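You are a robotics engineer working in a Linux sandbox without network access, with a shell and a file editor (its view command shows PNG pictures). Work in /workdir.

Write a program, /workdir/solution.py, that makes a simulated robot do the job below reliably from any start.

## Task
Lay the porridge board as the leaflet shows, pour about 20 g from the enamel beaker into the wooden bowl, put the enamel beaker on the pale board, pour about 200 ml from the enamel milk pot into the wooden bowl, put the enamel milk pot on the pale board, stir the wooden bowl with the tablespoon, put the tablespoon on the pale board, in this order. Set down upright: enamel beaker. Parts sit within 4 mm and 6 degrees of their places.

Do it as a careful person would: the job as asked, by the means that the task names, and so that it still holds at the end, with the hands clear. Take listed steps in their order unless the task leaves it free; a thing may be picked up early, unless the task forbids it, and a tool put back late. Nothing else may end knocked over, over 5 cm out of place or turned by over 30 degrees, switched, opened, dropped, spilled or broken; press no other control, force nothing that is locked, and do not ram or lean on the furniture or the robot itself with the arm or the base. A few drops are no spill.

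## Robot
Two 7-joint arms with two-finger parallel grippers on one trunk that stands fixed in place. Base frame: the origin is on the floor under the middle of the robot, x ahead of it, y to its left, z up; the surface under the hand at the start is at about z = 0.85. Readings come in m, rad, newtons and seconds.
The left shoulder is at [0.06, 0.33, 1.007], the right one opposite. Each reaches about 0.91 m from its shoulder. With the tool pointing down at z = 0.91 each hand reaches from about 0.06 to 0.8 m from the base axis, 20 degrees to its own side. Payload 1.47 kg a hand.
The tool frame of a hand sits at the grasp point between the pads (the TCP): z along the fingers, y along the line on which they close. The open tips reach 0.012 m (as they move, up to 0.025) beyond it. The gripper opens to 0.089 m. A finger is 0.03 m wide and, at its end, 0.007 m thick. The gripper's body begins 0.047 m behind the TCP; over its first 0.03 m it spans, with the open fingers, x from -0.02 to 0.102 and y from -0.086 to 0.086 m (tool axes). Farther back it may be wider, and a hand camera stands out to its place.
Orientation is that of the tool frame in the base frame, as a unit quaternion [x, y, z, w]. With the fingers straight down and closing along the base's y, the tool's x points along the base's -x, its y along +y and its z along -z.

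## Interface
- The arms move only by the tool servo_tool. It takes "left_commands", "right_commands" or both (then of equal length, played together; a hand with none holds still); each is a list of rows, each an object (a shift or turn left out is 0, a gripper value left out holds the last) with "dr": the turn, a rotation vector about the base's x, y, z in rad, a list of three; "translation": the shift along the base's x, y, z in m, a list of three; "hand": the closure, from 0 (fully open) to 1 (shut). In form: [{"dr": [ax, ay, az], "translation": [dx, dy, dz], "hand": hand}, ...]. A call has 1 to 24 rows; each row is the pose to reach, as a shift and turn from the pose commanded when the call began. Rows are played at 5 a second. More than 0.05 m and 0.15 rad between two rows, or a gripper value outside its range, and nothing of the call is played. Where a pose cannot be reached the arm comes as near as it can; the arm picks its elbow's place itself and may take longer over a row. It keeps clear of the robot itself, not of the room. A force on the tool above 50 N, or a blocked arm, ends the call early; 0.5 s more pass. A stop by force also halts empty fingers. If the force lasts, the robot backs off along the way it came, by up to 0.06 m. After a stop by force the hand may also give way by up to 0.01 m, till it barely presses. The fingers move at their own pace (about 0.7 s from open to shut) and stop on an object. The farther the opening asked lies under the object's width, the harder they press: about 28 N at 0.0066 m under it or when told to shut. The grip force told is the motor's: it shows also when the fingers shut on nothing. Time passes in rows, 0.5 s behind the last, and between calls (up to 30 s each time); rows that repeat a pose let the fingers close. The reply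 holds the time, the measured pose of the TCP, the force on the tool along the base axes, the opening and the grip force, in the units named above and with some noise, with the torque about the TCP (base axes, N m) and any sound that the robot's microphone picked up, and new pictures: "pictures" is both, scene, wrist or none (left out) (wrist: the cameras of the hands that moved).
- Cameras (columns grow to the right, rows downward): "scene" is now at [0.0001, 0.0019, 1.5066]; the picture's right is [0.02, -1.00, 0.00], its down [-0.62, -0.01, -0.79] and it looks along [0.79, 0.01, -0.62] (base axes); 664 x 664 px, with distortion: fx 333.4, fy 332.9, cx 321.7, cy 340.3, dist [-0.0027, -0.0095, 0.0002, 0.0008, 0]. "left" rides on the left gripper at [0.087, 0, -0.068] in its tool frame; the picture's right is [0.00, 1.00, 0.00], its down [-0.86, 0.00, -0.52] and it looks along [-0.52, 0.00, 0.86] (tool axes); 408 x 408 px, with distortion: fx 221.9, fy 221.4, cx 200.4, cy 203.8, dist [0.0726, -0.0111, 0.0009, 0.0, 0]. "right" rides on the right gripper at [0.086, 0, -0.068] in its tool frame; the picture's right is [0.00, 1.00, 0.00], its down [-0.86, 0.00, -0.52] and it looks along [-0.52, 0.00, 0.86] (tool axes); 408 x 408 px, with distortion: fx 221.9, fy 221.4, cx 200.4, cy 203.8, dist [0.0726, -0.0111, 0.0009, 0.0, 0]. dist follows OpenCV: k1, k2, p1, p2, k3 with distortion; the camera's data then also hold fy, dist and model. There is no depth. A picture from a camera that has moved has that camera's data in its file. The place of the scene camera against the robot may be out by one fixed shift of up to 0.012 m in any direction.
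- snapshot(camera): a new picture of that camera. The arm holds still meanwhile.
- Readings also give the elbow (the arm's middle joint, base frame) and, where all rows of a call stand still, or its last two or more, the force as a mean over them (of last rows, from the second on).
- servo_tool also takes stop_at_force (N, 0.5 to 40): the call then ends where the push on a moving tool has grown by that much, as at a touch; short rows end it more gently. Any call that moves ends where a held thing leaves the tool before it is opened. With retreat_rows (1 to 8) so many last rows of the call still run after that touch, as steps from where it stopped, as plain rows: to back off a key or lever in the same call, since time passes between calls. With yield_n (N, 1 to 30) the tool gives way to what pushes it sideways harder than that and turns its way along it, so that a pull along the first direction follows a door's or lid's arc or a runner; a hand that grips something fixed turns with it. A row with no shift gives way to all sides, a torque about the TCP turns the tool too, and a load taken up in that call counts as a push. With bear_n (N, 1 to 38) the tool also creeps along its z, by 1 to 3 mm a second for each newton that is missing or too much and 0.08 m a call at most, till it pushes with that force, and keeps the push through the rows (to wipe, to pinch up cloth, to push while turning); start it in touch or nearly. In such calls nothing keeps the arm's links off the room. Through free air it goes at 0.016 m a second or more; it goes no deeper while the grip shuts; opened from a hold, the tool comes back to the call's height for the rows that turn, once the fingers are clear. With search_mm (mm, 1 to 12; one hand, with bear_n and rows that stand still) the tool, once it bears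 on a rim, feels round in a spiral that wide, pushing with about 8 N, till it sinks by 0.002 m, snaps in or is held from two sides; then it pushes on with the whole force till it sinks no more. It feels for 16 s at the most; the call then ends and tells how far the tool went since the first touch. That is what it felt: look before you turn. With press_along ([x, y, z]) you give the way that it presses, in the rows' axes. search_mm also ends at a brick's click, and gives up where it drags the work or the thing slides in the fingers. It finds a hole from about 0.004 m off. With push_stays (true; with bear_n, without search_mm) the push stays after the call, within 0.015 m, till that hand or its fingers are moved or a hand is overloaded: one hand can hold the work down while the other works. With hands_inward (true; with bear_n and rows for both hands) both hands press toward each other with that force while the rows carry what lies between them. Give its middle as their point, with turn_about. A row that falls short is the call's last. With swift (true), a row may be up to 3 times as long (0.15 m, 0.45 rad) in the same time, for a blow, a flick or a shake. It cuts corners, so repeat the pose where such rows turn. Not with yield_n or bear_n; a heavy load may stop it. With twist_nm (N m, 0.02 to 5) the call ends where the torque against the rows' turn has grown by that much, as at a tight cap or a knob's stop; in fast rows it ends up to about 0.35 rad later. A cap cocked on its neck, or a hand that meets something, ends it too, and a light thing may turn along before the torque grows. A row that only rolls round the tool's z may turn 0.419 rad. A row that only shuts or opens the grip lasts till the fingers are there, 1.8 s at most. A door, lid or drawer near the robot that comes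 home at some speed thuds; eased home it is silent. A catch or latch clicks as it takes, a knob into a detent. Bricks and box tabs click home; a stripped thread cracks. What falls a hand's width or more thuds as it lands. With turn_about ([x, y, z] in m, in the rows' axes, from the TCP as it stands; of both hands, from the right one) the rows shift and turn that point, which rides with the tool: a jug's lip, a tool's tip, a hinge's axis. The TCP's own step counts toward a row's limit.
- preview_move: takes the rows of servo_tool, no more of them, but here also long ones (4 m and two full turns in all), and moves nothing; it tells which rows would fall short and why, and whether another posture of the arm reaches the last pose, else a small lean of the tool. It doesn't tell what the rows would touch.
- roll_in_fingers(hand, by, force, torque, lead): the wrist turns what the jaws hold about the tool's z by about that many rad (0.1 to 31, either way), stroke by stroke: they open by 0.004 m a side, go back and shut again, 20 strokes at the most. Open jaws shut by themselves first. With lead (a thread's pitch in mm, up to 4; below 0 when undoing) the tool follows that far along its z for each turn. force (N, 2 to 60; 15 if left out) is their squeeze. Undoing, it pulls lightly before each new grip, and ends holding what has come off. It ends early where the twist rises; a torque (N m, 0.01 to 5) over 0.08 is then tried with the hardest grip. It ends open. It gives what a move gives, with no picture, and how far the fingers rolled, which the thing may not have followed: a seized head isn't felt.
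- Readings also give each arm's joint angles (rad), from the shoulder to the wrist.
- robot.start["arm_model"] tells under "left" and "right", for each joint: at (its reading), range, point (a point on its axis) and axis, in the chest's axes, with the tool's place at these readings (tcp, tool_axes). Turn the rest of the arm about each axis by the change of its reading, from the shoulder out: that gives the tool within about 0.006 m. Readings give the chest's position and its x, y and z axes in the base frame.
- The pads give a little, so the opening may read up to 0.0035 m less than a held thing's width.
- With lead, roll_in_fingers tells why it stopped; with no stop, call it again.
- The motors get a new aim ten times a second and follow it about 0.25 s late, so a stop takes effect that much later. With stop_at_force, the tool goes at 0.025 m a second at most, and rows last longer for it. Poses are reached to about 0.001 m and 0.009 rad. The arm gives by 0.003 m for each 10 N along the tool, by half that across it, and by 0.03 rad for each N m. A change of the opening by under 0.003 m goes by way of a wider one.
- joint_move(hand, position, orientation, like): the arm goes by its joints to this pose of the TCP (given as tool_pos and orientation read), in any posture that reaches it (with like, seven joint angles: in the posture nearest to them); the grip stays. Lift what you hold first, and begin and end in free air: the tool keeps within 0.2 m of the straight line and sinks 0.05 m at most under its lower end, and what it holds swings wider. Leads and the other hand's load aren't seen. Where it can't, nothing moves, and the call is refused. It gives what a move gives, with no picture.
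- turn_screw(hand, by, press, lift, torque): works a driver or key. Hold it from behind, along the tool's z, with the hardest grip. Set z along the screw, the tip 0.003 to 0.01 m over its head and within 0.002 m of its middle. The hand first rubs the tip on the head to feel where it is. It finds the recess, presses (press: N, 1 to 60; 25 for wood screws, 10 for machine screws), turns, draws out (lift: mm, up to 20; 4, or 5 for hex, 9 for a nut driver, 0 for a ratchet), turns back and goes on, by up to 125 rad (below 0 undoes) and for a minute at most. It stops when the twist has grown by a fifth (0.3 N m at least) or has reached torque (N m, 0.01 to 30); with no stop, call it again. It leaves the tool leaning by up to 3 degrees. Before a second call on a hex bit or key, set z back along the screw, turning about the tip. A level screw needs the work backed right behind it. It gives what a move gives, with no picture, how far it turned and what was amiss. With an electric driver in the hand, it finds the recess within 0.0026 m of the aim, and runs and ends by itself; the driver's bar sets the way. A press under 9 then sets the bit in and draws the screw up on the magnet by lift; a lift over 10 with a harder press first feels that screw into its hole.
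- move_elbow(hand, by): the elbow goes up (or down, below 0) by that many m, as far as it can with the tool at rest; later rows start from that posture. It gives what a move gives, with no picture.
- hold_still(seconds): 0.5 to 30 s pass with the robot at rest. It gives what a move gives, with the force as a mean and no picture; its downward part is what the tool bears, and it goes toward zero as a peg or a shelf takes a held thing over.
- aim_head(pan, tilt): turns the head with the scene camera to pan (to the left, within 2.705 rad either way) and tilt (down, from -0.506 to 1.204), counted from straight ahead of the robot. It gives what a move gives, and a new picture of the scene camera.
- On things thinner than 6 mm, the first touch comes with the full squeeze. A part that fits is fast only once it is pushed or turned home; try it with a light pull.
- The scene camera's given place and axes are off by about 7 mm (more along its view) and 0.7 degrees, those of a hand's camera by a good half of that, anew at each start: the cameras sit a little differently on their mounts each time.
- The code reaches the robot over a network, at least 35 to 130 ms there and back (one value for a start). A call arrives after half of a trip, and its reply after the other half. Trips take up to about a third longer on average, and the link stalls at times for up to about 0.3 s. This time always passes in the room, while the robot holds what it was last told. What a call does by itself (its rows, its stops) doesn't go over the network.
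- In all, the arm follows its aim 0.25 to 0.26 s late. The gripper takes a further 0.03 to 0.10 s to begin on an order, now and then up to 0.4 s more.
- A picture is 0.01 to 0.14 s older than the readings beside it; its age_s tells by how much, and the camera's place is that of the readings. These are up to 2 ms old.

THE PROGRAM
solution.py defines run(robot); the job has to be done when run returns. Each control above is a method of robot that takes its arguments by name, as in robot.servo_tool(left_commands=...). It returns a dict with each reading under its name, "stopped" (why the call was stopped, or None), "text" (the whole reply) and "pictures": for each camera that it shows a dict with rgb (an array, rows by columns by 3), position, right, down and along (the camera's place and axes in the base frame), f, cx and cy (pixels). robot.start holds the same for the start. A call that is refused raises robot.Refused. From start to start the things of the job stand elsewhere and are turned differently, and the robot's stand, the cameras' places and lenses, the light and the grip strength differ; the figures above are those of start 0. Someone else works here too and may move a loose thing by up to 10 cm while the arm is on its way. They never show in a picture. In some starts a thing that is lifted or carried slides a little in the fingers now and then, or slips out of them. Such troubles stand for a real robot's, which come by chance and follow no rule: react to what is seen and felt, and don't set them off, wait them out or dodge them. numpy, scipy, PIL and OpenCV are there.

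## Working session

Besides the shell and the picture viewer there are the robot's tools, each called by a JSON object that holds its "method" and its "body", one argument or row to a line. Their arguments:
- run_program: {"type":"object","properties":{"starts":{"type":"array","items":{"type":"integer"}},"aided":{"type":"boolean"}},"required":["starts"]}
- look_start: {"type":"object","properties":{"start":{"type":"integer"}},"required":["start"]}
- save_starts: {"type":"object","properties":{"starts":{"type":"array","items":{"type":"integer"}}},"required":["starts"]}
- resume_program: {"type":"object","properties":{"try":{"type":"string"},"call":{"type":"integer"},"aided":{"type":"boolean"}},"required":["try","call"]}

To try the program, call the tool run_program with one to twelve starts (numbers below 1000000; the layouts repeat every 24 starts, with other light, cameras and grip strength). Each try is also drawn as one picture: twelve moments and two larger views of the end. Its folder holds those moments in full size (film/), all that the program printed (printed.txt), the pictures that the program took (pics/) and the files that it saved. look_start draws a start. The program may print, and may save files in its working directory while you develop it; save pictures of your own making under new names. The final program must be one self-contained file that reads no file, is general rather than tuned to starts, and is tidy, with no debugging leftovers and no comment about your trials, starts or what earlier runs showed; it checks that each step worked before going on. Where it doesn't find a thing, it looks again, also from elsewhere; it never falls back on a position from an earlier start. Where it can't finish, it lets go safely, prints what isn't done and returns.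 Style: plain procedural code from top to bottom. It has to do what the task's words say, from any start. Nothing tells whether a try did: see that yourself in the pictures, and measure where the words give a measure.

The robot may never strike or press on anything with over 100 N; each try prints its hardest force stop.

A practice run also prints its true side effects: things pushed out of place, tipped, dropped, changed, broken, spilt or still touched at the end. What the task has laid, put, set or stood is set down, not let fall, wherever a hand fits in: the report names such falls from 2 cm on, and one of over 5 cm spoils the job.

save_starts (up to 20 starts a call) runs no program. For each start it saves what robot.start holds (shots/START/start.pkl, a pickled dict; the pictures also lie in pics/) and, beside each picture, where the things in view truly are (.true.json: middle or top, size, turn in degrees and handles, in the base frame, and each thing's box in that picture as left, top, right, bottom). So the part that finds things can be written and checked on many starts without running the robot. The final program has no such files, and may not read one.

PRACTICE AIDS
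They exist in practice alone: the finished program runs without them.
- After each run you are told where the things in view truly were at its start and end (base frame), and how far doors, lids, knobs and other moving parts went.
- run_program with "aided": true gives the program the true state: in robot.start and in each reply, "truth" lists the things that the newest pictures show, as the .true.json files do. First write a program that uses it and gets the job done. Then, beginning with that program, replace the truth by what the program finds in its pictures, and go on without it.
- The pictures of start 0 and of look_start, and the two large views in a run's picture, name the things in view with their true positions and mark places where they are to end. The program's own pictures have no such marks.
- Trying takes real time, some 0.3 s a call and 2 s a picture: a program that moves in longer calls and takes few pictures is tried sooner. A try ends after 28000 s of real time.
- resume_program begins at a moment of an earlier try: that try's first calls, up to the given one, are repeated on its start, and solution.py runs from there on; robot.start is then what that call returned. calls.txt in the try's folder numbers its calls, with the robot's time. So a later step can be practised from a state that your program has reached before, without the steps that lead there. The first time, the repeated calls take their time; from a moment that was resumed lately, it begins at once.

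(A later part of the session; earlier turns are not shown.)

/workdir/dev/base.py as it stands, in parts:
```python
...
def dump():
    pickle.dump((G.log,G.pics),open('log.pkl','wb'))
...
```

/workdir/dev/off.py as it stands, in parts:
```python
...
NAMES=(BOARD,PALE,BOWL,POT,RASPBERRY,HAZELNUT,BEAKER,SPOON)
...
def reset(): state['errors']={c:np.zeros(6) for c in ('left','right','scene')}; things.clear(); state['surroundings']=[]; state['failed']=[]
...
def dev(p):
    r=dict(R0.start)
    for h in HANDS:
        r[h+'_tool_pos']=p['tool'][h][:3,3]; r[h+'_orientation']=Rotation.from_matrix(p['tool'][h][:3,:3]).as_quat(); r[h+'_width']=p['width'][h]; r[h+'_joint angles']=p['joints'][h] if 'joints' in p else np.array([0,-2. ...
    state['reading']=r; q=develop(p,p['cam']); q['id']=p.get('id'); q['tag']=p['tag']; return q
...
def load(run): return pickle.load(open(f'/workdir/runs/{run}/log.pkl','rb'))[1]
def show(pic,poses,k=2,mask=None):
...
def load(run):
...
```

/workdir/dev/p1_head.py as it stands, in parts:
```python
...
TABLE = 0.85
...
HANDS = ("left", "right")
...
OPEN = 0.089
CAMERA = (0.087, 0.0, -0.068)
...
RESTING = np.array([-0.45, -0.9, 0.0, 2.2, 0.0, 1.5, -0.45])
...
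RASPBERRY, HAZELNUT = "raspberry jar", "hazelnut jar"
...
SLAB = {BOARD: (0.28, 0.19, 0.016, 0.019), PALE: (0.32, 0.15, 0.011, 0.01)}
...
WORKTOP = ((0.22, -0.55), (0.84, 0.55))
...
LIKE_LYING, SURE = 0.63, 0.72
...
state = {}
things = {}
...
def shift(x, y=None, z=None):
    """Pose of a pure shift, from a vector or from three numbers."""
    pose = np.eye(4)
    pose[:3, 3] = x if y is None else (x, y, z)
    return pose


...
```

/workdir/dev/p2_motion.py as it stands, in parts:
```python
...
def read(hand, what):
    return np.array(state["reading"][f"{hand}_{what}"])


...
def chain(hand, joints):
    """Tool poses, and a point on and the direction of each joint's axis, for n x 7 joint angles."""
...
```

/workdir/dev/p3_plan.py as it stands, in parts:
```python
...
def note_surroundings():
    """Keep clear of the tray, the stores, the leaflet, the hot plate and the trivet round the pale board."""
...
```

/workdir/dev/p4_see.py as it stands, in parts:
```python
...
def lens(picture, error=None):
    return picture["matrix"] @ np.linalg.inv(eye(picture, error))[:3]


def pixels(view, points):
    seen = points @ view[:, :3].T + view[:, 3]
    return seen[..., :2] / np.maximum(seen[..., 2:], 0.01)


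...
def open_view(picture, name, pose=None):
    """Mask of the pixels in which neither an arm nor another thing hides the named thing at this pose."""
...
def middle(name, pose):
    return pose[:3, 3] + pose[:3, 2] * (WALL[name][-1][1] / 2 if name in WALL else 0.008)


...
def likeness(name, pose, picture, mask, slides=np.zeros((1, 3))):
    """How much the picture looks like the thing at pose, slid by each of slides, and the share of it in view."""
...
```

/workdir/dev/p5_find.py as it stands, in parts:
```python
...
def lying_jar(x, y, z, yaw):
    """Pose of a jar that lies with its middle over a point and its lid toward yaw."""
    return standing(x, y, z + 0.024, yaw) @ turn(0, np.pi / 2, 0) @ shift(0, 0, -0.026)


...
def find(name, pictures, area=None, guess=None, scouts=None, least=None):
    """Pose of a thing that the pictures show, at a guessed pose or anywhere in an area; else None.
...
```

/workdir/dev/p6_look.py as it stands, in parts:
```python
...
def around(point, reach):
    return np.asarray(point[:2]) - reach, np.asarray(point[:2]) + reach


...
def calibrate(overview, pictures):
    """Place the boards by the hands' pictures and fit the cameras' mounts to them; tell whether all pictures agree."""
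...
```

```bash
cd /workdir; cat dev/dbg.py dev/off.py dev/final.py dev/build.sh; head -c 1500 runs/020_start100/calls.txt; cat runs/020_start104/pics/022_left.json
```

```text
import pickle, time, sys, copy, traceback
np.set_printoptions(precision=4, suppress=True, linewidth=170)
PICS = []; T0 = time.time(); CALLS = [0]; TAG = [""]; SAVES = {}; LOG = []; TRUTH = {}
def debug(*a):
    if a and a[0] == "STEP": TAG[0] = a[1]; checkpoint()
    print("[%d %.0f|%.0f]" % (CALLS[0], state["reading"].get("time", 0), time.time() - T0), *a)
def checkpoint():
    SAVES[CALLS[0]] = copy.deepcopy(({k: v for k, v in state.items() if k not in ("robot", "reading")}, dict(things)))
def true_pose(t):
    n = t["name"]; yaw = np.radians(t["yaw"])
    if n == PALE: return standing(*t.get("top", t.get("centre"))[:2], TABLE, yaw)
    c = np.array(t["centre"]); T = standing(c[0], c[1], c[2] - t["size"][2] / 2, yaw)
    return T @ shift(-0.02, 0, 0) if n == POT else T
_call = call
def call(control, **arguments):
    CALLS[0] += 1
    r = _call(control, **arguments)
    LOG.append((CALLS[0], control, {k: v for k, v in r.items() if k not in ("pictures", "text", "truth", "arm_model")}))
    if r.get("stopped"): debug("   stopped:", control, r["stopped"])
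    return r
def take_picture(camera):
    CALLS[0] += 1
    r = state["robot"].snapshot(camera=camera)
    if not PICS: print(list(r.keys()))
    raw = r["pictures"][camera]
    p = dict(raw); p.update(cam=camera, tag="%d %s" % (CALLS[0], sys._getframe(1).f_code.co_name), call=CALLS[0], truth=r.get("truth"), tool={h: tool(h) for h in HANDS},
        width={h: float(read(h, "width")) for h in HANDS}, joints={h: read(h, "joint angles") for h in HANDS}, time=state["reading"]["time"],
        things=dict(things), errors=dict(state["errors"]), held=state["held"], hand=state["hand"], grip=state.get("grip"), surroundings=state["surroundings"])
    p["rgb"] = cv2.imencode(".png", raw["rgb"])[1]
    PICS.append(p); checkpoint()
    for t in p["truth"] or ():
        if t["name"] in NAMES and "centre" in t: TRUTH[t["name"]] = t
    debug("   picture", len(PICS) - 1, camera, p["tag"])
    return develop(raw, camera)
def versus(name, pose=None):
    if name not in TRUTH: return ""
    t = TRUTH[name]; pose = things[name] if pose is None else pose
    c = moved(pose, [{POT: (0.02, 0, 0.05), SPOON: (0, 0, 0.0095), BOARD: (0, 0, 0.008), PALE: (0, 0, 0.0055)}.get(name, (0, 0, t["size"][2] / 2))])[0]
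    return "| err mm %s yaw %.0f/%.0f tilt %.1f/%.0f" % (np.round(1000 * (c - t["centre"]), 1), np.degrees(yaw_of(pose)), t["yaw"], np.degrees(tilt_of(pose)), t["tilt"])
def debug_all():
    for n in things: debug("   ", n, things[n][:3, 3], versus(n))
def debug_hold(name, pose, old, fitted, score, picture):
    was = pose @ old
    debug("hold", name, "score %.2f" % score, "width %.4f" % read(state["hand"], "width"), "moved mm", np.round(1000 * (middle(name, fitted) - middle(name, was)), 1),
          "deg", np.round(np.degrees(turn_between(was, fitted)), 1), versus(name, fitted))
def setup(robot):
    arms = robot.start.get("arm_model") or pickle.load(open("/workdir/shots/0/start.pkl", "rb"))["arm_model"]
    state.update(robot=robot, reading=robot.start, arms=arms, chest=shift(robot.start["chest position"]))
def restore(robot, run, number):
    saves = pickle.load(open(f"/workdir/runs/{run}/saves.pkl", "rb"))
    s, t = saves[max(k for k in saves if k <= number)]
    state.update(s); things.clear(); things.update(t); state.update(robot=robot, reading=robot.start); CALLS[0] = number
def dump():
    pickle.dump((LOG, PICS), open("log.pkl", "wb")); pickle.dump(SAVES, open("saves.pkl", "wb"))
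SIGNS = []
def debug_signs(signs): SIGNS[:] = signs
_run = run
def main(robot): _run(robot)
def run(robot):
    try: main(robot)
    except Exception: traceback.print_exc(file=sys.stdout)
    finally: dump(); print("wall", time.time() - T0, "cpu", time.process_time())

def debug_fit(*a): pass
import sys,time; sys.path.insert(0,'/workdir/dev')
for f in ('p1_head','p2_motion','p3_plan','p4_see','p5_find','p6_look','p7_handle','p8_steps','dbg'):
    try: exec(compile(open(f'/workdir/dev/{f}.py').read(),f+'.py','exec'))
    except FileNotFoundError: pass
from data import *
from sheet import sheet
NAMES=(BOARD,PALE,BOWL,POT,RASPBERRY,HAZELNUT,BEAKER,SPOON)
class R0: start=pickle.load(open('/workdir/shots/0/start.pkl','rb'))
setup(R0)
def reset(): state['errors']={c:np.zeros(6) for c in ('left','right','scene')}; things.clear(); state['surroundings']=[]; state['failed']=[]
reset()
def dev(p):
    r=dict(R0.start)
    for h in HANDS:
        r[h+'_tool_pos']=p['tool'][h][:3,3]; r[h+'_orientation']=Rotation.from_matrix(p['tool'][h][:3,:3]).as_quat(); r[h+'_width']=p['width'][h]; r[h+'_joint angles']=p['joints'][h] if 'joints' in p else np.array([0,-2.,0,0.5,0,0,0])
    state['reading']=r; q=develop(p,p['cam']); q['id']=p.get('id'); q['tag']=p['tag']; return q
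def truth(p): return {t['name']:true_pose(t) for t in p['truth'] if t['name'] in NAMES}
def load(run): return pickle.load(open(f'/workdir/runs/{run}/log.pkl','rb'))[1]
def show(pic,poses,k=2,mask=None):
    im=np.clip(pic['rgb'],0,255).astype(np.uint8)
    if mask is not None: im=np.where(mask[...,None]>0,im,im//2+np.uint8([0,0,90]))
    im=cv2.resize(im,None,fx=k,fy=k,interpolation=cv2.INTER_CUBIC)
    for n,T in poses.items():
        v=lens(pic)@T
        if v[2,3]<0.02: continue
        for s in SHAPES[n]:
            for u,w in (pixels(v,outline(v,s,3)[0])+0.5)*k-0.5: cv2.circle(im,(int(round(u)),int(round(w))),0 if k>2 else 1,(0,255,0),-1)
    return im
def calibrate_true(pics,T):
    poses={n:T[n] for n in (BOARD,PALE) if n in T}
    old=dict(things); things.update(T)
    r=fit(poses,pics,{n:(1e-6,)*6 for n in poses},(.028,.02,.012,.006,.003,.003),sorted({p['camera'] for p in pics}))
    things.clear(); things.update(old); return r[1]
def tones_of(pic):
    logs=np.log(np.maximum(pic['rgb'],0)+8)
    tones = cv2.transform(logs, np.array([[1, -1, 0], [0, 1, -1], [1 / 3, 1 / 3, 1 / 3]]))
    samples = tones[::4, ::4].reshape(-1, 3)
    samples = samples[samples[:, 2] >= min(np.log(60), np.median(samples[:, 2]))]
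    grey = np.zeros(3)
    for spread in (0.12, 0.08, 0.05, 0.05):
        weights = np.exp(-0.5 * ((samples[:, :2] - grey[:2]) ** 2).sum(1) / spread ** 2) + 1e-9
        grey = weights @ samples / weights.sum()
    return tones-grey
_load=load
def load(run):
    P=_load(run)
    for p in P:
        if p['rgb'].ndim<3: p['rgb']=cv2.imdecode(p['rgb'],1)
        for h in HANDS:
            if isinstance(p['tool'][h],tuple):
                a,b=p['tool'][h]; T=np.eye(4); T[:3,3]=a; T[:3,:3]=b if np.ndim(b)==2 else (b.as_matrix() if hasattr(b,'as_matrix') else Rotation.from_quat(b).as_matrix()); p['tool'][h]=T
    return P

def recall(p):
    things.clear(); things.update(p['things']); state.update(errors=dict(p['errors']),held=p['held'],hand=p['hand'],grip=p['grip'],surroundings=p['surroundings']); return dev(p)
# builds the final solution.py: the modules without their debug lines
import re,ast,builtins,sys
parts=('p1_head','p2_motion','p3_plan','p4_see','p5_find','p6_look','p7_handle','p8_steps')
text=''.join(open(f'/workdir/dev/{f}.py').read() for f in parts)
text=''.join(l for l in text.splitlines(True) if not l.lstrip().startswith('debug'))
text=re.sub(r'\n{4,}','\n\n\n',text).rstrip('\n')+'\n'
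assert 'debug' not in text and 'versus' not in text and 'truth' not in text
tree=ast.parse(text)
loads={n.id for n in ast.walk(tree) if isinstance(n,ast.Name) and isinstance(n.ctx,ast.Load)}
stores={n.id for n in ast.walk(tree) if isinstance(n,ast.Name) and isinstance(n.ctx,ast.Store)}
defs={n.name for n in ast.walk(tree) if isinstance(n,(ast.FunctionDef,ast.ClassDef))}
args={n.arg for n in ast.walk(tree) if isinstance(n,ast.arg)}|{n.name for n in ast.walk(tree) if isinstance(n,ast.ExceptHandler)}
imps={a.asname or a.name for n in ast.walk(tree) if isinstance(n,(ast.Import,ast.ImportFrom)) for a in n.names}
print('undefined',loads-stores-defs-args-imps-set(dir(builtins))); print('unused',(stores|defs|imps)-loads-{'run','_'})
for f in ast.walk(tree):
    if isinstance(f,ast.FunctionDef):
        L={n.id for n in ast.walk(f) if isinstance(n,ast.Name) and isinstance(n.ctx,ast.Load)}
        S={n.id for n in ast.walk(f) if isinstance(n,ast.Name) and isinstance(n.ctx,ast.Store)}|{a.arg for a in f.args.args}
        if {s for s in S-L if not s.startswith('_')}: print('  unused in',f.name,S-L)
print(len(text.splitlines()),'lines; long:',[(i+1,len(l)) for i,l in enumerate(text.splitlines()) if len(l)>120])
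open(sys.argv[1] if len(sys.argv)>1 else '/workdir/solution.py','w').write(text)
#!/bin/bash
# build.sh [extra files]: development build
cd /workdir/dev; cat p1_head.py p2_motion.py p3_plan.py p4_see.py p5_find.py p6_look.py p7_handle.py p8_steps.py dbg.py "$@" > ../solution.py; python3 -m py_compile ../solution.py && echo built
1 3.0 s joint_move
2 6.0 s joint_move
3 7.2 s aim_head
4 7.5 s snapshot
5 9.5 s preview_move
6 13.2 s servo_tool
7 13.3 s snapshot
8 13.5 s preview_move
9 15.8 s servo_tool
10 15.9 s snapshot
11 16.1 s preview_move
12 18.3 s servo_tool
13 18.5 s snapshot
14 18.7 s preview_move
15 20.7 s servo_tool
16 20.9 s snapshot
17 21.0 s preview_move
18 22.7 s servo_tool
19 22.8 s snapshot
20 23.0 s preview_move
21 24.9 s servo_tool
22 25.0 s snapshot
23 25.2 s preview_move
24 26.4 s servo_tool
25 27.9 s joint_move
26 28.1 s preview_move
27 31.7 s servo_tool
28 31.9 s snapshot
29 32.1 s preview_move
30 34.3 s servo_tool
31 34.4 s snapshot
32 34.6 s preview_move
33 36.9 s servo_tool
34 37.0 s snapshot
35 37.2 s preview_move
36 39.7 s servo_tool
37 39.8 s snapshot
38 40.0 s preview_move
39 41.6 s servo_tool
40 41.8 s snapshot
41 42.0 s preview_move
42 43.8 s servo_tool
43 44.0 s snapshot
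44 44.1 s preview_move
45 45.4 s servo_tool
46 46.8 s joint_move
47 76.9 s snapshot
48 77.8 s preview_move
49 78.1 s preview_move
50 78.3 s preview_move
51 80.2 s servo_tool
52 80.3 s snapshot
53 80.5 s preview_move
54 82.4 s servo_tool
55 82.5 s snapshot
56 82.7 s preview_move
57 85.7 s servo_tool
58 85.8 s snapshot
59 86.6 s preview_move
60 88.3 s servo_tool
61 88.4 s snapshot
62 89.7 s servo_tool
63 90.5 s servo_tool
64 92.6 s servo_tool
65 94.1 s servo_tool
66 94.2 s snapshot
67 95.3 s servo_tool
68 95.4 s snapshot
69 95.6 s snapshot
70 96.0 s preview_move
71 98.6 s servo_tool
72 98.8 s snapshot
73 99.{"position": [0.6129, 0.3386, 1.1454], "right": [0.0238, -0.9997, 0.0057], "down": [-0.9996, -0.0237, 0.0147], "along": [-0.0146, -0.0062, -0.9999], "f": 221.9, "cx": 200.4, "cy": 203.8, "fy": 221.4, "dist": [0.0726, -0.0111, 0.0009, 0.0, 0], "model": "radial", "age_s": 0.044}
```

```bash
cd /workdir; cat dev/mock.py; ls runs/020_start100/pics/*.png | xargs -n1 basename | tr '\n' ' '
```

```text
# kinematic stand-in: perception replaced by the truth
exec(open('/workdir/dev/off.py').read())
import json,glob
VERB=False; LAST=[]
class Refused(Exception): pass
class Mock:
    Refused=Refused
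    def __init__(s,k):
        s.start=pickle.load(open(f'/workdir/shots/{k}/start.pkl','rb')); s.q={h:np.array(s.start[h+'_joint angles']) for h in HANDS}; s.w={h:OPEN for h in HANDS}; s.t=0
    def reply(s):
        r={'stopped':None,'time':s.t,'text':''}
        for h in HANDS:
            T=chain(h,s.q[h][None])[0][0]; r[h+'_tool_pos']=T[:3,3]; r[h+'_orientation']=Rotation.from_matrix(T[:3,:3]).as_quat(); r[h+'_joint angles']=s.q[h]; r[h+'_width']=s.w[h]; r[h+'_mean force']=np.zeros(3)
        return r
    def servo_tool(s,**k):
        for h in HANDS:
            if h+'_commands' in k:
                T=chain(h,s.q[h][None])[0][0]; P=[]
                for row in k[h+'_commands']:
                    p=turn(row.get('dr',[0,0,0]))@T; p[:3,3]=T[:3,3]+row.get('translation',[0,0,0]); P.append(p)
                    if 'hand' in row: s.w[h]=OPEN*(1-row['hand']) if row['hand']<1 else 0.016 if state['held']==SPOON else np.mean(FINGERS[state['held']][1:])
                if k.get('stop_at_force')==4:
                    n=state['held']; z=(T@state['grip'])[:3,3]; P=[shift(0,0,support(n,z[None])[0]-z[2])@T]
                s.q[h]=follow(h,s.q[h],np.array([P]))[0][0,-1]; s.t+=0.2*len(P)+0.5
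        return s.reply()
    def joint_move(s,hand,like,**k): s.q[hand]=np.array(like); s.t+=3; return s.reply()
    def preview_move(s,**k): return {}
    def hold_still(s,seconds): s.t+=seconds; return s.reply()
def truth_of(k):
    d=json.load(open(glob.glob(f'/workdir/shots/{k}/pics/*scene.true.json')[0])); d=d if isinstance(d,list) else d['things']
    T={}
    for t in d:
        if t['name'] in NAMES:
            T[t['name']]=true_pose(t)
            if t['name'] in JARS and t.get('tilt',0)>45:
                T[t['name']]=shift(*t['centre'])@turn(0,0,np.radians(LY[k]))@turn(0,np.pi/2,0)@shift(0,0,-0.026)
    if PALE not in T: T[PALE]=standing(0.722,0.335,TABLE,-np.pi/2)
    return T
LY={5:-90,8:180}
def survey():
    for h in HANDS: rest(h)
    things.clear(); things.update(TRUE); note_surroundings()
def keep_track(): return []
def note_looks(): pass
def still_there(*a): return True
def floor_pattern(): tip(HELD_BACK[BEAKER]); return 0
def landed(a,b): return 1.0
def weigh(h,t):
    return 100-state['flakes'][0][1] if state['held']==BEAKER and 'flakes' in state else 100 if state['held']==BEAKER else 500-203*(t<50)
def take_picture(c): return {'camera':c}
def missing(*a): return False
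def find(name,pictures,area=None,guess=None,**k): return things[name]
def check_hold(): things[state['held']]=tool(state['hand'])@state['grip']
def fit(poses,*a,**k): return poses,1
def debug(*a):
    if VERB: print('[%.0f|%.1f]'%(state['reading']['time'],time.time()-T0),*a)
    if a[0]=='chose' and a[2]: LAST[:]=(f"{a[1][0]}{float(a[3].split()[1]):.1f}/{float(a[3].split()[3])*1000:.0f}",)
    if a[0]=='grasped': OUT.append('G'+LAST[0])
    if a[0]=='lowered': OUT.append('P'+LAST[0])
    if a[0]=='STEP': OUT.append('|')
    if a[0]=='recover' or a[0]=='move ended' and not 0.02<a[3]<0.024: OUT.append(str(a[:4]))
    if a[0]=='in place?' and a[1] not in RECESS: OUT.append('(%.0f,%.0f)'%tuple(1000*a[3][:2]))
def trial(k,change=None):
    global TRUE,OUT
    TRUE=truth_of(k); OUT=[]; t=time.time()
    if change: change(TRUE)
    r=Mock(k); state.pop('flakes',0); state.pop('full pot',0); state['surroundings']=[]; _run(r); print(k,'sim %.0f cpu %.0f'%(r.t,time.time()-t),*OUT,flush=True)
if __name__=='__main__':
    VERB=len(sys.argv)>2
    for k in eval(sys.argv[1]): trial(k)
000_left.png 000_right.png 000_scene.png 004_scene.png 005_scene.png 009_left.png 012_left.png 016_left.png 019_left.png 022_left.png 026_left.png 033_right.png 036_right.png 040_right.png 043_right.png 046_right.png 050_right.png 054_scene.png 059_left.png 063_left.png 066_left.png 070_left.png 076_left.png 078_left.png 079_scene.png 082_left.png 083_scene.png 086_left.png 087_scene.png 089_left.png 099_left.png 102_left.png 105_left.png 110_scene.png 114_left.png 118_left.png 121_left.png 129_left.png 135_left.png 137_left.png 138_scene.png 141_left.png 142_scene.png 144_left.png 153_left.png 156_left.png 159_left.png 164_scene.png 169_left.png 172_left.png 176_left.png 184_left.png 189_left.png 191_left.png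 192_scene.png 199_left.png 203_left.png 206_left.png 210_scene.png 213_left.png 216_left.png 219_left.png 224_scene.png 227_left.png 230_left.png 233_left.png 238_scene.png 241_left.png 244_left.png 247_left.png 252_scene.png 255_left.png 258_left.png 261_left.png 266_scene.png 269_left.png 272_left.png 275_left.png 280_scene.png 283_left.png 286_left.png 289_left.png 294_scene.png 297_left.png 300_left.png 303_left.png 307_scene.png 310_left.png 313_left.png 316_left.png 321_scene.png 324_left.png 327_left.png 330_left.png 334_scene.png 337_left.png 340_left.png 343_left.png 
```

```bash
cd /workdir; cat > /tmp/v5.py <<'E'
import sys,cv2,numpy as np,glob
run=sys.argv[1]; ids=sys.argv[2].split(','); cols=int(sys.argv[3]) if len(sys.argv)>3 else 4; size=int(sys.argv[4]) if len(sys.argv)>4 else 380
ims=[]
for i in ids:
    f=glob.glob(f'/workdir/runs/{run}/pics/{int(i):03d}_*.png')[0]; im=cv2.imread(f)
    if 'scene' in f: im=im[190:470,150:430]
    im=cv2.resize(im,(size,size),interpolation=cv2.INTER_CUBIC); cv2.putText(im,f.split('/')[-1],(4,14),0,0.5,(0,255,255),1); ims.append(im)
while len(ims)%cols: ims.append(np.zeros_like(ims[0]))
cv2.imwrite('/tmp/m0.png',np.vstack([np.hstack(ims[i:i+cols]) for i in range(0,len(ims),cols)]))
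E
python /tmp/v5.py 020_start100 184,189,191,192,199,203,206,210; sed -n 165,205p runs/020_start100/calls.txt | tr '\n' ';'
```

```text
165 196.9 s servo_tool;166 197.7 s servo_tool;167 199.8 s servo_tool;168 201.5 s servo_tool;169 201.7 s snapshot;170 202.7 s servo_tool;171 202.9 s snapshot;172 203.1 s snapshot;173 203.5 s preview_move;174 206.1 s servo_tool;175 207.8 s servo_tool;176 209.8 s servo_tool;177 209.9 s preview_move;178 212.2 s servo_tool;179 212.3 s snapshot;180 213.2 s preview_move;181 215.4 s servo_tool;182 215.6 s snapshot;183 215.8 s preview_move;184 216.8 s servo_tool;185 217.0 s snapshot;186 217.3 s preview_move;187 220.3 s servo_tool;188 224.9 s joint_move;189 225.0 s snapshot;190 225.5 s preview_move;191 229.7 s servo_tool;192 229.9 s snapshot;193 230.1 s preview_move;194 232.1 s servo_tool;195 232.2 s snapshot;196 232.4 s preview_move;197 235.3 s servo_tool;198 235.4 s snapshot;199 235.8 s preview_move;200 238.0 s servo_tool;201 241.8 s joint_move;202 241.9 s snapshot;203 242.3 s preview_move;204 246.5 s servo_tool;205 246.6 s snapshot;
```

View /tmp/m0.png

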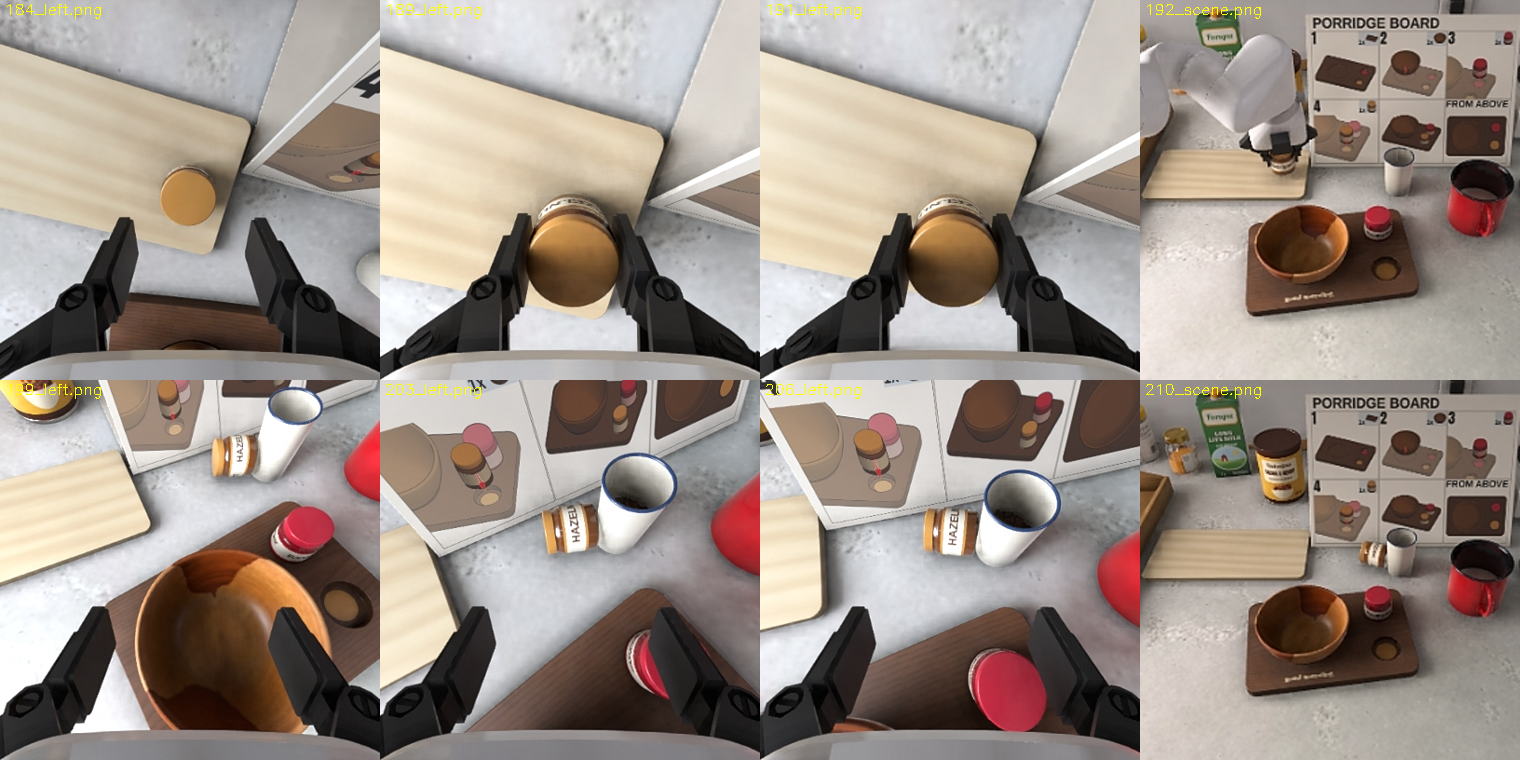

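```bash
cd /workdir; python /tmp/v5.py 020_start104 5,22,25,56,64,68,71,75,78,96 5 310; cp /tmp/m0.png /tmp/m1.png; ls runs/020_start117/pics/*.png | xargs -n1 basename | tail -32 | tr '\n' ' '; tail -62 runs/020_start117/calls.txt | tr '\n' ';'
```

```text
533_left.png 535_left.png 536_scene.png 539_left.png 540_scene.png 544_left.png 546_left.png 548_left.png 550_left.png 553_left.png 554_scene.png 555_scene.png 558_left.png 559_scene.png 568_scene.png 572_left.png 575_left.png 578_left.png 581_left.png 586_left.png 588_left.png 589_scene.png 596_left.png 599_left.png 602_left.png 605_left.png 608_left.png 611_left.png 617_right.png 620_right.png 623_right.png 626_right.png 515 2124.3 s snapshot;516 2125.3 s preview_move;517 2125.8 s preview_move;518 2128.4 s servo_tool;519 2128.5 s snapshot;520 2128.7 s preview_move;521 2130.7 s servo_tool;522 2130.8 s snapshot;523 2131.0 s preview_move;524 2133.8 s servo_tool;525 2133.9 s snapshot;526 2134.9 s preview_move;527 2135.9 s servo_tool;528 2136.0 s snapshot;529 2137.2 s servo_tool;530 2138.0 s servo_tool;531 2140.3 s servo_tool;532 2141.7 s servo_tool;533 2141.8 s snapshot;534 2142.8 s servo_tool;535 2142.9 s snapshot;536 2143.1 s snapshot;537 2143.4 s preview_move;538 2147.1 s servo_tool;539 2148.5 s servo_tool;540 2150.3 s servo_tool;541 2150.5 s preview_move;542 2152.1 s servo_tool;543 2152.2 s snapshot;544 2154.0 s preview_move;545 2156.0 s servo_tool;546 2156.1 s snapshot;547 2157.7 s preview_move;548 2160.1 s servo_tool;549 2160.2 s snapshot;550 2161.8 s preview_move;551 2163.4 s servo_tool;552 2163.6 s snapshot;553 2165.0 s preview_move;554 2167.3 s servo_tool;555 2167.4 s snapshot;556 2169.4 s preview_move;557 2171.0 s servo_tool;558 2171.1 s snapshot;559 2172.8 s preview_move;560 2174.4 s servo_tool;561 2176.1 s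 joint_move;562 2176.3 s preview_move;563 2179.3 s servo_tool;564 2179.4 s snapshot;565 2180.6 s preview_move;566 2183.3 s servo_tool;567 2183.4 s snapshot;568 2184.9 s preview_move;569 2187.8 s servo_tool;570 2187.9 s snapshot;571 2188.6 s preview_move;572 2191.0 s servo_tool;573 2191.1 s snapshot;574 2192.0 s preview_move;575 2194.4 s servo_tool;576 2195.8 s joint_move;
```

View /tmp/m1.png

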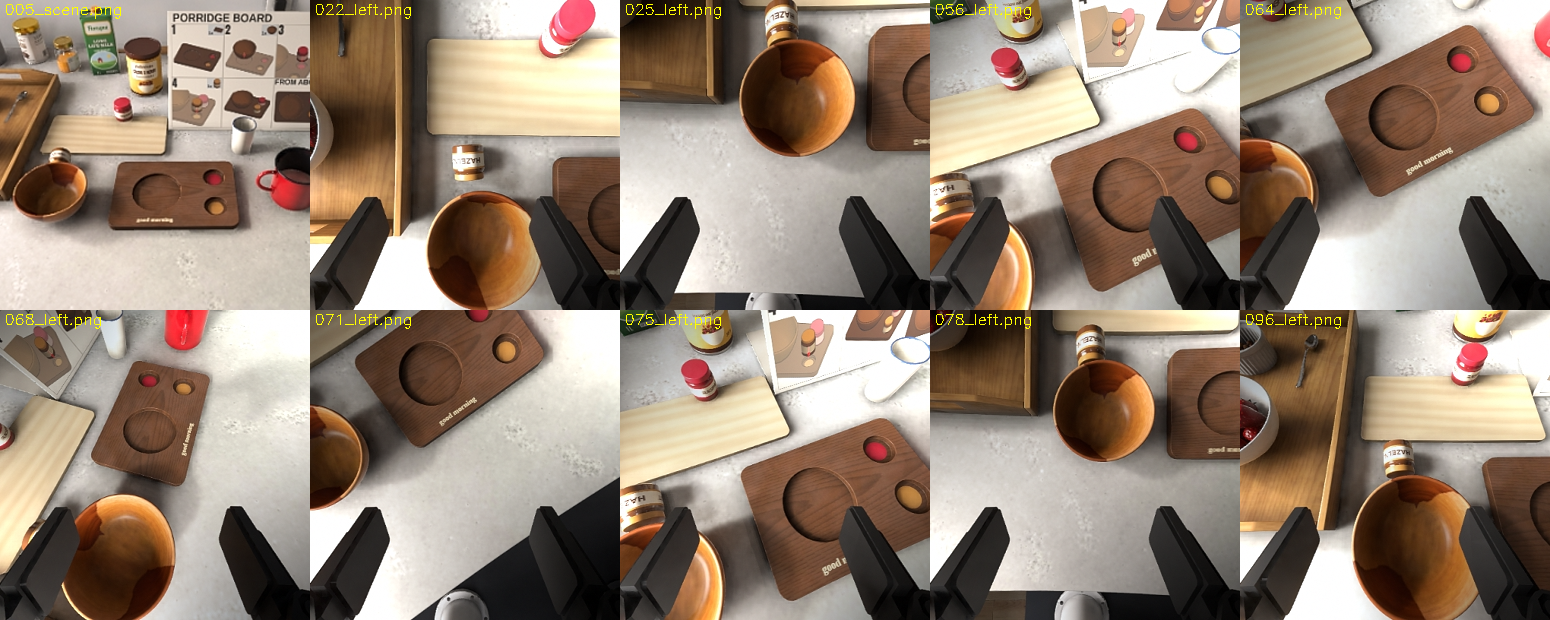

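```bash
cd /workdir; python /tmp/v5.py 020_start117 553,555,558,559,568,572,581,586,588,589,596,599,602,605,608 5 310
```

```text
(no output)
```

View /tmp/m0.png

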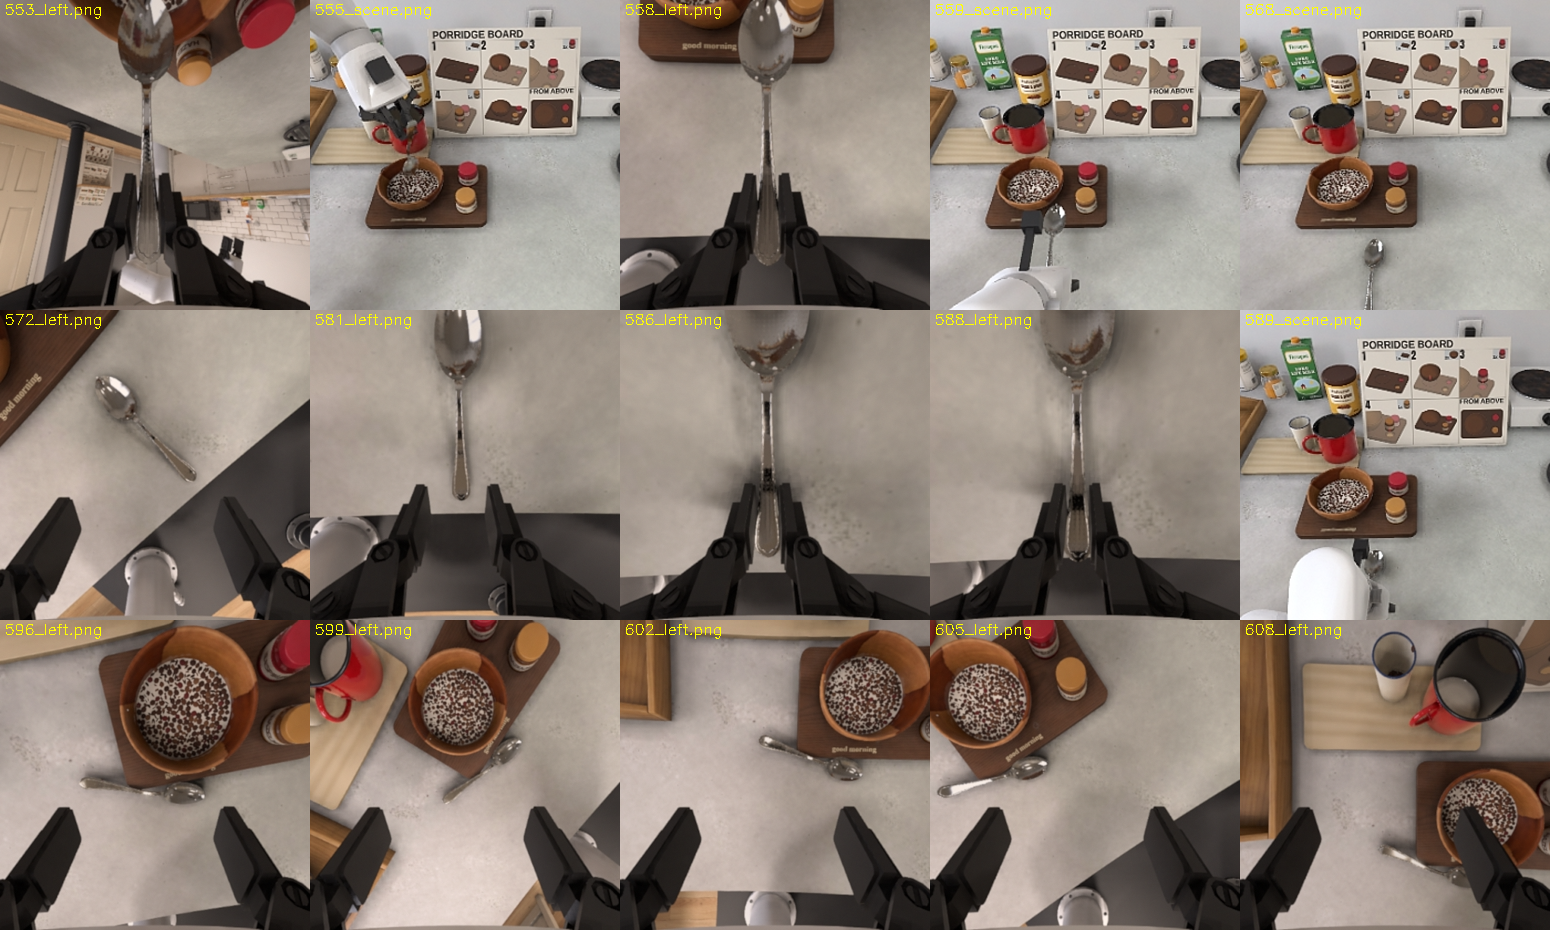

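```bash
cd /workdir; grep -H "recover" runs/01[3-9]*/printed.txt | sed 's/printed.txt//' | cut -c1-130; cat > /tmp/rp.py <<'E'
exec(open('/workdir/dev/off.py').read())
import json,glob
def raw_of(run,i):
    f=glob.glob(f'/workdir/runs/{run}/pics/{int(i):03d}_*.png')[0]; r=json.load(open(f[:-4]+'.json')); r['rgb']=cv2.imread(f)[...,::-1].copy(); r['cam']=f[:-4].split('_')[-1]; return r
def pic_of(run,i,width=OPEN):
    r=raw_of(run,i); r['tool']={h:chain(h,RESTING[None])[0][0] for h in HANDS}; r['width']={h:width for h in HANDS}; r['joints']={h:RESTING for h in HANDS}; r['tag']=str(i)
    if r['cam']!='scene':
        s=raw_of(run,0) ; c=r['cam']
        P=shift(r['position']); P[:3,:3]=Rotation.from_matrix(np.c_[r['right'],r['down'],r['along']]).as_matrix()
        M=shift(CAMERA); M[:3,:3]=Rotation.from_matrix(np.c_[[0,1,0],[-0.856,0,-0.517],[-0.517,0,0.856]]).as_matrix()
        r['tool'][c]=P@np.linalg.inv(M)
    return dev(r)
def ids_of(run): return sorted({int(f.split('/')[-1][:f.split('/')[-1].index('_')]) for f in glob.glob(f'/workdir/runs/{run}/pics/*.png')})
def replay_survey(run,names=NAMES[2:]):
    reset(); state['held']=None
    ids=ids_of(run)[2:15]; P=[pic_of(run,i) for i in ids]; overview,pictures=P[0],P[1:]
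    things.update({n:find(n,[overview],WORKTOP) for n in SLAB}); note_surroundings(); calibrate(overview,pictures); note_surroundings()
    for name in names:
        pose = find(name, [overview] + pictures, WORKTOP, scouts=[overview], least=SURE)
        pose = find(name, pictures, WORKTOP) if pose is None else pose
        if pose is not None: things[name] = pose
    calibrate(overview,pictures)
    return overview,pictures
def debug(*a): print(*a)
E
cat > /tmp/r1.py <<'E'
exec(open('/tmp/rp.py').read())
o,P=replay_survey('020_start104')
pickle.dump((dict(things),state['errors'],state['surroundings']),open('/tmp/st104.pkl','wb'))
T=lying_jar(0.601,0.326,TABLE,np.radians(185))
ims=[]
for p in [o]+P:
    m=open_view(p,HAZELNUT)
    if (lens(p)@np.append(middle(HAZELNUT,T),1))[2]<0.03: continue
    s,sh=likeness(HAZELNUT,T,p,m)
    print(p['tag'],s,sh,[ (round(float(np.where(f,a,0.4).mean()),2),round(float(f.mean()),2),w) for a,f,w in SIGNS])
    if sh[0]>0.2:
        im=show(p,{HAZELNUT:T},4,m); u,v=(pixels(lens(p),middle(HAZELNUT,T))*4).astype(int); im=np.pad(im,((200,200),(200,200),(0,0)))[v:v+400,u:u+400]; ims.append(im)
cv2.imwrite('/tmp/m0.png',np.hstack(ims)[...,::-1])
p=pic_of('020_start104',56); print(find(HAZELNUT,[p],around((0.66,0.11),0.2)))
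E
time python /tmp/r1.py
```

```text
runs/014_start0/:[273 465|1058] recover neither hand can get at the tablespoon
runs/014_start1/:[223 361|779] recover the enamel milk pot sits badly in the fingers
runs/014_start1/:[279 446|1085] recover the tablespoon could not be carried all the way
runs/014_start1/:[298 478|1149] recover the tablespoon could not be carried all the way
runs/014_start23/:[95 176|466] recover the hazelnut jar could not be carried all the way
runs/014_start5/:[157 283|648] recover neither hand can get at the raspberry jar
runs/015_start16/:[411 1628|3237] recover the tablespoon could not be carried all the way
runs/015_start16/:[444 1691|3354] recover the tablespoon could not be carried all the way
runs/015_start21/:[646 1019|1863] recover the enamel beaker could not be taken
runs/015_start5/:[85 145|290] recover the raspberry jar could not be carried all the way
runs/015_start5/:[464 802|1464] recover the raspberry jar could not be taken
runs/015_start9/:[244 396|802] recover the enamel beaker cannot be used as it is held
runs/015_start9/:[487 721|1424] recover the wooden bowl would not come to its place
runs/016_start3/:[92 145|271] recover the cameras do not agree on where the boards are
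runs/016_start7/:[104 203|516] recover the enamel milk pot could not be carried all the way
runs/016_start7/:[141 254|668] recover the enamel milk pot could not be carried all the way
runs/016_start7/:[165 291|733] recover the enamel milk pot is nowhere to be seen
runs/016_start9/:[207 340|672] recover the raspberry jar could not be taken
runs/017_start11/:[283 1137|2405] recover the enamel beaker could not be carried all the way
runs/017_start11/:[311 1184|2477] recover the enamel beaker is nowhere to be seen
runs/017_start12/:[264 1094|2091] recover the enamel beaker could not be carried all the way
runs/017_start12/:[296 1142|2162] recover the enamel beaker is nowhere to be seen
runs/017_start14/:[207 1018|1728] recover the enamel beaker could not be carried all the way
runs/017_start14/:[231 1055|1786] recover the enamel beaker is nowhere to be seen
runs/017_start15/:[423 1518|3544] recover 14 g came out of the enamel beaker
runs/017_start3/:[348 1221|2686] recover the enamel beaker could not be carried all the way
runs/017_start3/:[382 1278|2792] recover the enamel beaker is nowhere to be seen
runs/017_start6/:[440 1941|4127] recover the enamel beaker is nowhere to be seen
runs/017_start7/:[301 1190|2359] recover the enamel beaker could not be carried all the way
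runs/017_start7/:[336 1254|2441] recover the enamel beaker is nowhere to be seen
runs/017_start9/:[303 1154|2462] recover the enamel beaker could not be carried all the way
runs/017_start9/:[335 1208|2543] recover the enamel beaker is nowhere to be seen
runs/018_start25/:[497 1877|3401] recover 25 g came out of the enamel beaker
runs/018_start29/:[157 270|669] recover the raspberry jar could not be taken
runs/018_start34/:[125 237|607] recover the hazelnut jar could not be carried all the way
runs/018_start34/:[619 3413|6125] recover the tablespoon could not be carried all the way
runs/018_start40/:[512 1578|3615] recover 12 g came out of the enamel beaker
runs/018_start41/:[140 247|628] recover the hazelnut jar could not be carried all the way
runs/018_start41/:[434 1393|3136] recover the enamel beaker could not be carried all the way
runs/018_start41/:[461 1433|3247] recover the enamel beaker is nowhere to be seen
runs/018_start44/:[354 1665|3194] recover the wooden bowl could not be carried all the way
runs/018_start44/:[378 1698|3263] recover the wooden bowl is nowhere to be seen
runs/018_start46/:[380 1829|3789] recover the wooden bowl could not be carried all the way
runs/019_start29/:[569 3277|6361] recover the tablespoon could not be carried all the way
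runs/019_start41/:[372 2065|4404] recover the tablespoon could not be carried all the way
runs/019_start44/:[420 2233|4995] recover the tablespoon is not in the fingers
runs/019_start50/:[124 235|708] recover the hazelnut jar could not be carried all the way
runs/019_start50/:[419 2443|4901] recover the tablespoon could not be carried all the way
runs/019_start57/:[285 1212|2719] recover the enamel beaker has slid too far in the fingers
runs/019_start57/:[328 1279|2954] recover the enamel beaker cannot be used as it is held
runs/019_start63/:[597 3709|6930] recover the tablespoon could not be taken
   rated porridge board 0.96 [0.5235 0.0374 0.858 ] -89 0
   rated porridge board 0.96 [0.5235 0.0374 0.858 ] -89 0
   rated porridge board 0.96 [0.5235 0.0374 0.858 ] -89 0
   rated pale board 0.9 [0.7311 0.228  0.858 ] 88 0
   rated pale board 0.89 [0.7308 0.228  0.858 ] 89 0
   rated pale board 0.68 [0.7757 0.0765 0.858 ] 141 0
calibrated 0.94 [ 3. -2.  8.  3. -4.  5.] [-1.  4. -9. -3.  6.  1.] [ -2.  -5.  -1. -10.  -5. -12.]
   rated wooden bowl 0.83 [0.4874 0.3062 0.8815] 0 0
   rated wooden bowl 0.55 [0.5197 0.3407 0.8815] 0 0
   rated wooden bowl 0.4 [0.4877 0.1042 0.8975] 0 0
   rated enamel milk pot 0.71 [ 0.526  -0.2275  0.8993] 99 0
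   rated enamel milk pot 0.41 [0.5187 0.3159 0.8993] 9 0
   rated enamel milk pot 0.41 [ 0.7466 -0.2646  0.8992] -36 0
   rated enamel milk pot 0.65 [ 0.5259 -0.2273  0.8993] 99 0
   rated enamel milk pot 0.65 [ 0.5259 -0.2273  0.8993] 99 0
   rated enamel milk pot 0.65 [ 0.5259 -0.2273  0.8993] 99 0
   lean 1.3 0.86 0.34
   rated raspberry jar 0.63 [0.7971 0.1985 0.876 ] 0 0
   lying [0.7601 0.1836 0.885 ] 0.24 [0.7598 0.182  0.885 ] 0.26
   rated raspberry jar 0.43 [0.7598 0.182  0.885 ] 23 90
   lying [ 0.5299 -0.188   0.8758] 0.23 [ 0.5279 -0.1906  0.874 ] 0.22
   rated raspberry jar 0.39 [ 0.5279 -0.1906  0.874 ] -154 90
   lean 1.4 0.92 0.79
   rated raspberry jar 0.8 [0.7896 0.1962 0.887 ] 0 0
   lean 0.5 0.76 0.36
   rated raspberry jar 0.65 [0.7968 0.1985 0.876 ] 0 0
   lying [0.766  0.171  0.8837] 0.23 [0.7677 0.1709 0.885 ] 0.22
   rated raspberry jar 0.42 [0.7677 0.1709 0.885 ] -126 90
   lying [0.601  0.3259 0.8748] 0.77 [0.6014 0.3261 0.874 ] 0.75
   rated hazelnut jar 0.59 [0.6014 0.3261 0.874 ] -178 90
   lying [0.6024 0.324  0.8755] 0.33 [0.607  0.3266 0.874 ] 0.56
   rated hazelnut jar 0.36 [0.607  0.3266 0.874 ] -174 90
   lying [0.591  0.3699 0.8741] 0.24 [0.5928 0.3688 0.874 ] 0.21
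   rated hazelnut jar 0.35 [0.5928 0.3688 0.874 ] 100 90
   lying [0.6024 0.3207 0.873 ] 0.33 [0.6013 0.326  0.874 ] 0.74
   rated hazelnut jar 0.59 [0.6013 0.326  0.874 ] -176 90
   lying [0.601  0.3258 0.8748] 0.79 [0.6013 0.326  0.874 ] 0.75
   rated hazelnut jar 0.59 [0.6013 0.326  0.874 ] -176 90
   rated hazelnut jar 0.44 [0.602  0.3272 0.876 ] 0 0
   rated enamel beaker 0.82 [ 0.6756 -0.1234  0.8923] 0 0
   rated enamel beaker 0.46 [0.7936 0.094  0.9033] 0 0
   rated enamel beaker 0.42 [0.5827 0.3373 0.8923] 0 0
   rated tablespoon 0.68 [ 0.4904 -0.3631  0.858 ] 17 0
   rated tablespoon 0.58 [ 0.4996 -0.3637  0.858 ] -168 0
   rated tablespoon 0.58 [ 0.446  -0.3756  0.858 ] 22 0
   rated tablespoon 0.83 [ 0.5053 -0.3599  0.858 ] 16 0
   rated tablespoon 0.83 [ 0.5053 -0.3599  0.858 ] 16 0
   rated tablespoon 0.61 [ 0.5129 -0.3607  0.858 ] -164 0
calibrated 0.95 [ 3. -2.  8.  3. -4.  5.] [-1.  4. -9. -3.  6.  1.] [ -2.  -5.  -1. -10.  -5. -12.]
5 [0.5782] [0.4198] [(0.62, 0.42, 1.0), (0.65, 0.42, 1.0), (0.4, 0.0, 0.3), (0.4, 0.0, 0.3), (0.62, 0.38, 0.3), (0.88, 1.0, 0.3), (0.4, 0.0, 1.5), (0.75, 0.86, 1), (0.55, 1.0, 0.5)]
9 [0.424] [0.] [(0.4, 0.0, 1.0), (0.4, 0.0, 1.0), (0.4, 0.0, 0.3), (0.4, 0.0, 0.3), (0.4, 0.0, 0.3), (0.4, 0.0, 1.5), (0.4, 0.0, 1), (0.4, 0.0, 0.5)]
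12 [0.4971] [0.1406] [(0.47, 0.14, 1.0), (0.49, 0.14, 1.0), (0.4, 0.0, 0.3), (0.7, 0.5, 0.3), (0.62, 0.38, 0.3), (0.48, 0.12, 0.3), (0.4, 0.0, 1.5), (0.57, 0.29, 1), (0.4, 0.0, 0.5)]
15 [0.4565] [0.1097] [(0.49, 0.21, 1.0), (0.53, 0.21, 1.0), (0.4, 0.0, 0.3), (0.4, 0.0, 0.3), (0.4, 0.0, 0.3), (0.35, 0.12, 0.3), (0.4, 0.0, 1.5), (0.45, 0.14, 1), (0.34, 0.14, 0.5)]
19 [0.5805] [0.5065] [(0.7, 0.57, 1.0), (0.7, 0.5, 1.0), (0.47, 0.11, 0.3), (0.41, 0.56, 0.3), (0.69, 1.0, 0.3), (0.4, 0.0, 1.5), (0.64, 0.92, 1), (0.59, 1.0, 0.5)]
22 [0.5908] [1.] [(0.92, 1.0, 1.0), (1.0, 1.0, 1.0), (0.95, 1.0, 0.3), (0.53, 1.0, 0.3), (0.51, 1.0, 0.3), (0.35, 1.0, 1.5), (0.45, 1.0, 1), (0.39, 1.0, 0.5)]
25 [0.5962] [0.5929] [(0.65, 0.5, 1.0), (0.68, 0.46, 1.0), (0.4, 0.0, 0.3), (0.88, 1.0, 0.3), (0.97, 1.0, 0.3), (0.68, 1.0, 0.3), (0.49, 0.26, 1.5), (0.4, 1.0, 1), (0.73, 0.83, 0.5)]
32 [0.424] [0.] [(0.4, 0.0, 1.0), (0.4, 0.0, 1.0), (0.4, 0.0, 0.3), (0.4, 0.0, 0.3), (0.4, 0.0, 0.3), (0.4, 0.0, 1.5), (0.4, 0.0, 1), (0.4, 0.0, 0.5)]
36 [0.424] [0.] [(0.4, 0.0, 1.0), (0.4, 0.0, 1.0), (0.4, 0.0, 0.3), (0.4, 0.0, 0.3), (0.4, 0.0, 0.3), (0.4, 0.0, 0.3), (0.4, 0.0, 1.5), (0.4, 0.0, 1), (0.4, 0.0, 0.5)]
39 [0.5247] [0.2267] [(0.5, 0.25, 1.0), (0.55, 0.25, 1.0), (0.4, 0.0, 0.3), (0.48, 0.12, 0.3), (0.62, 0.38, 0.3), (0.57, 0.38, 0.3), (0.4, 0.0, 1.5), (0.66, 0.43, 1), (0.5, 0.43, 0.5)]
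42 [0.424] [0.] [(0.4, 0.0, 1.0), (0.4, 0.0, 1.0), (0.4, 0.0, 0.3), (0.4, 0.0, 0.3), (0.4, 0.0, 0.3), (0.4, 0.0, 1.5), (0.4, 0.0, 1), (0.4, 0.0, 0.5)]
46 [0.424] [0.] [(0.4, 0.0, 1.0), (0.4, 0.0, 1.0), (0.4, 0.0, 0.3), (0.4, 0.0, 0.3), (0.4, 0.0, 0.3), (0.4, 0.0, 1.5), (0.4, 0.0, 1), (0.4, 0.0, 0.5)]
49 [0.424] [0.] [(0.4, 0.0, 1.0), (0.4, 0.0, 1.0), (0.4, 0.0, 0.3), (0.4, 0.0, 0.3), (0.4, 0.0, 0.3), (0.4, 0.0, 0.3), (0.4, 0.0, 1.5), (0.4, 0.0, 1), (0.4, 0.0, 0.5)]
   lying [0.6072 0.3124 0.8662] 0.45 [0.6077 0.3122 0.874 ] 0.27
   rated hazelnut jar 0.36 [0.6077 0.3122 0.874 ] -7 90
   rated hazelnut jar 0.55 [0.5037 0.1142 0.892 ] 0 0
   lying [ 0.4682 -0.0428  0.8906] 0.54 [ 0.4673 -0.0444  0.89  ] 0.47
   rated hazelnut jar 0.52 [ 0.4673 -0.0444  0.89  ] -147 90
None
real	1m4.628s
user	1m4.525s
sys	0m0.276s
```

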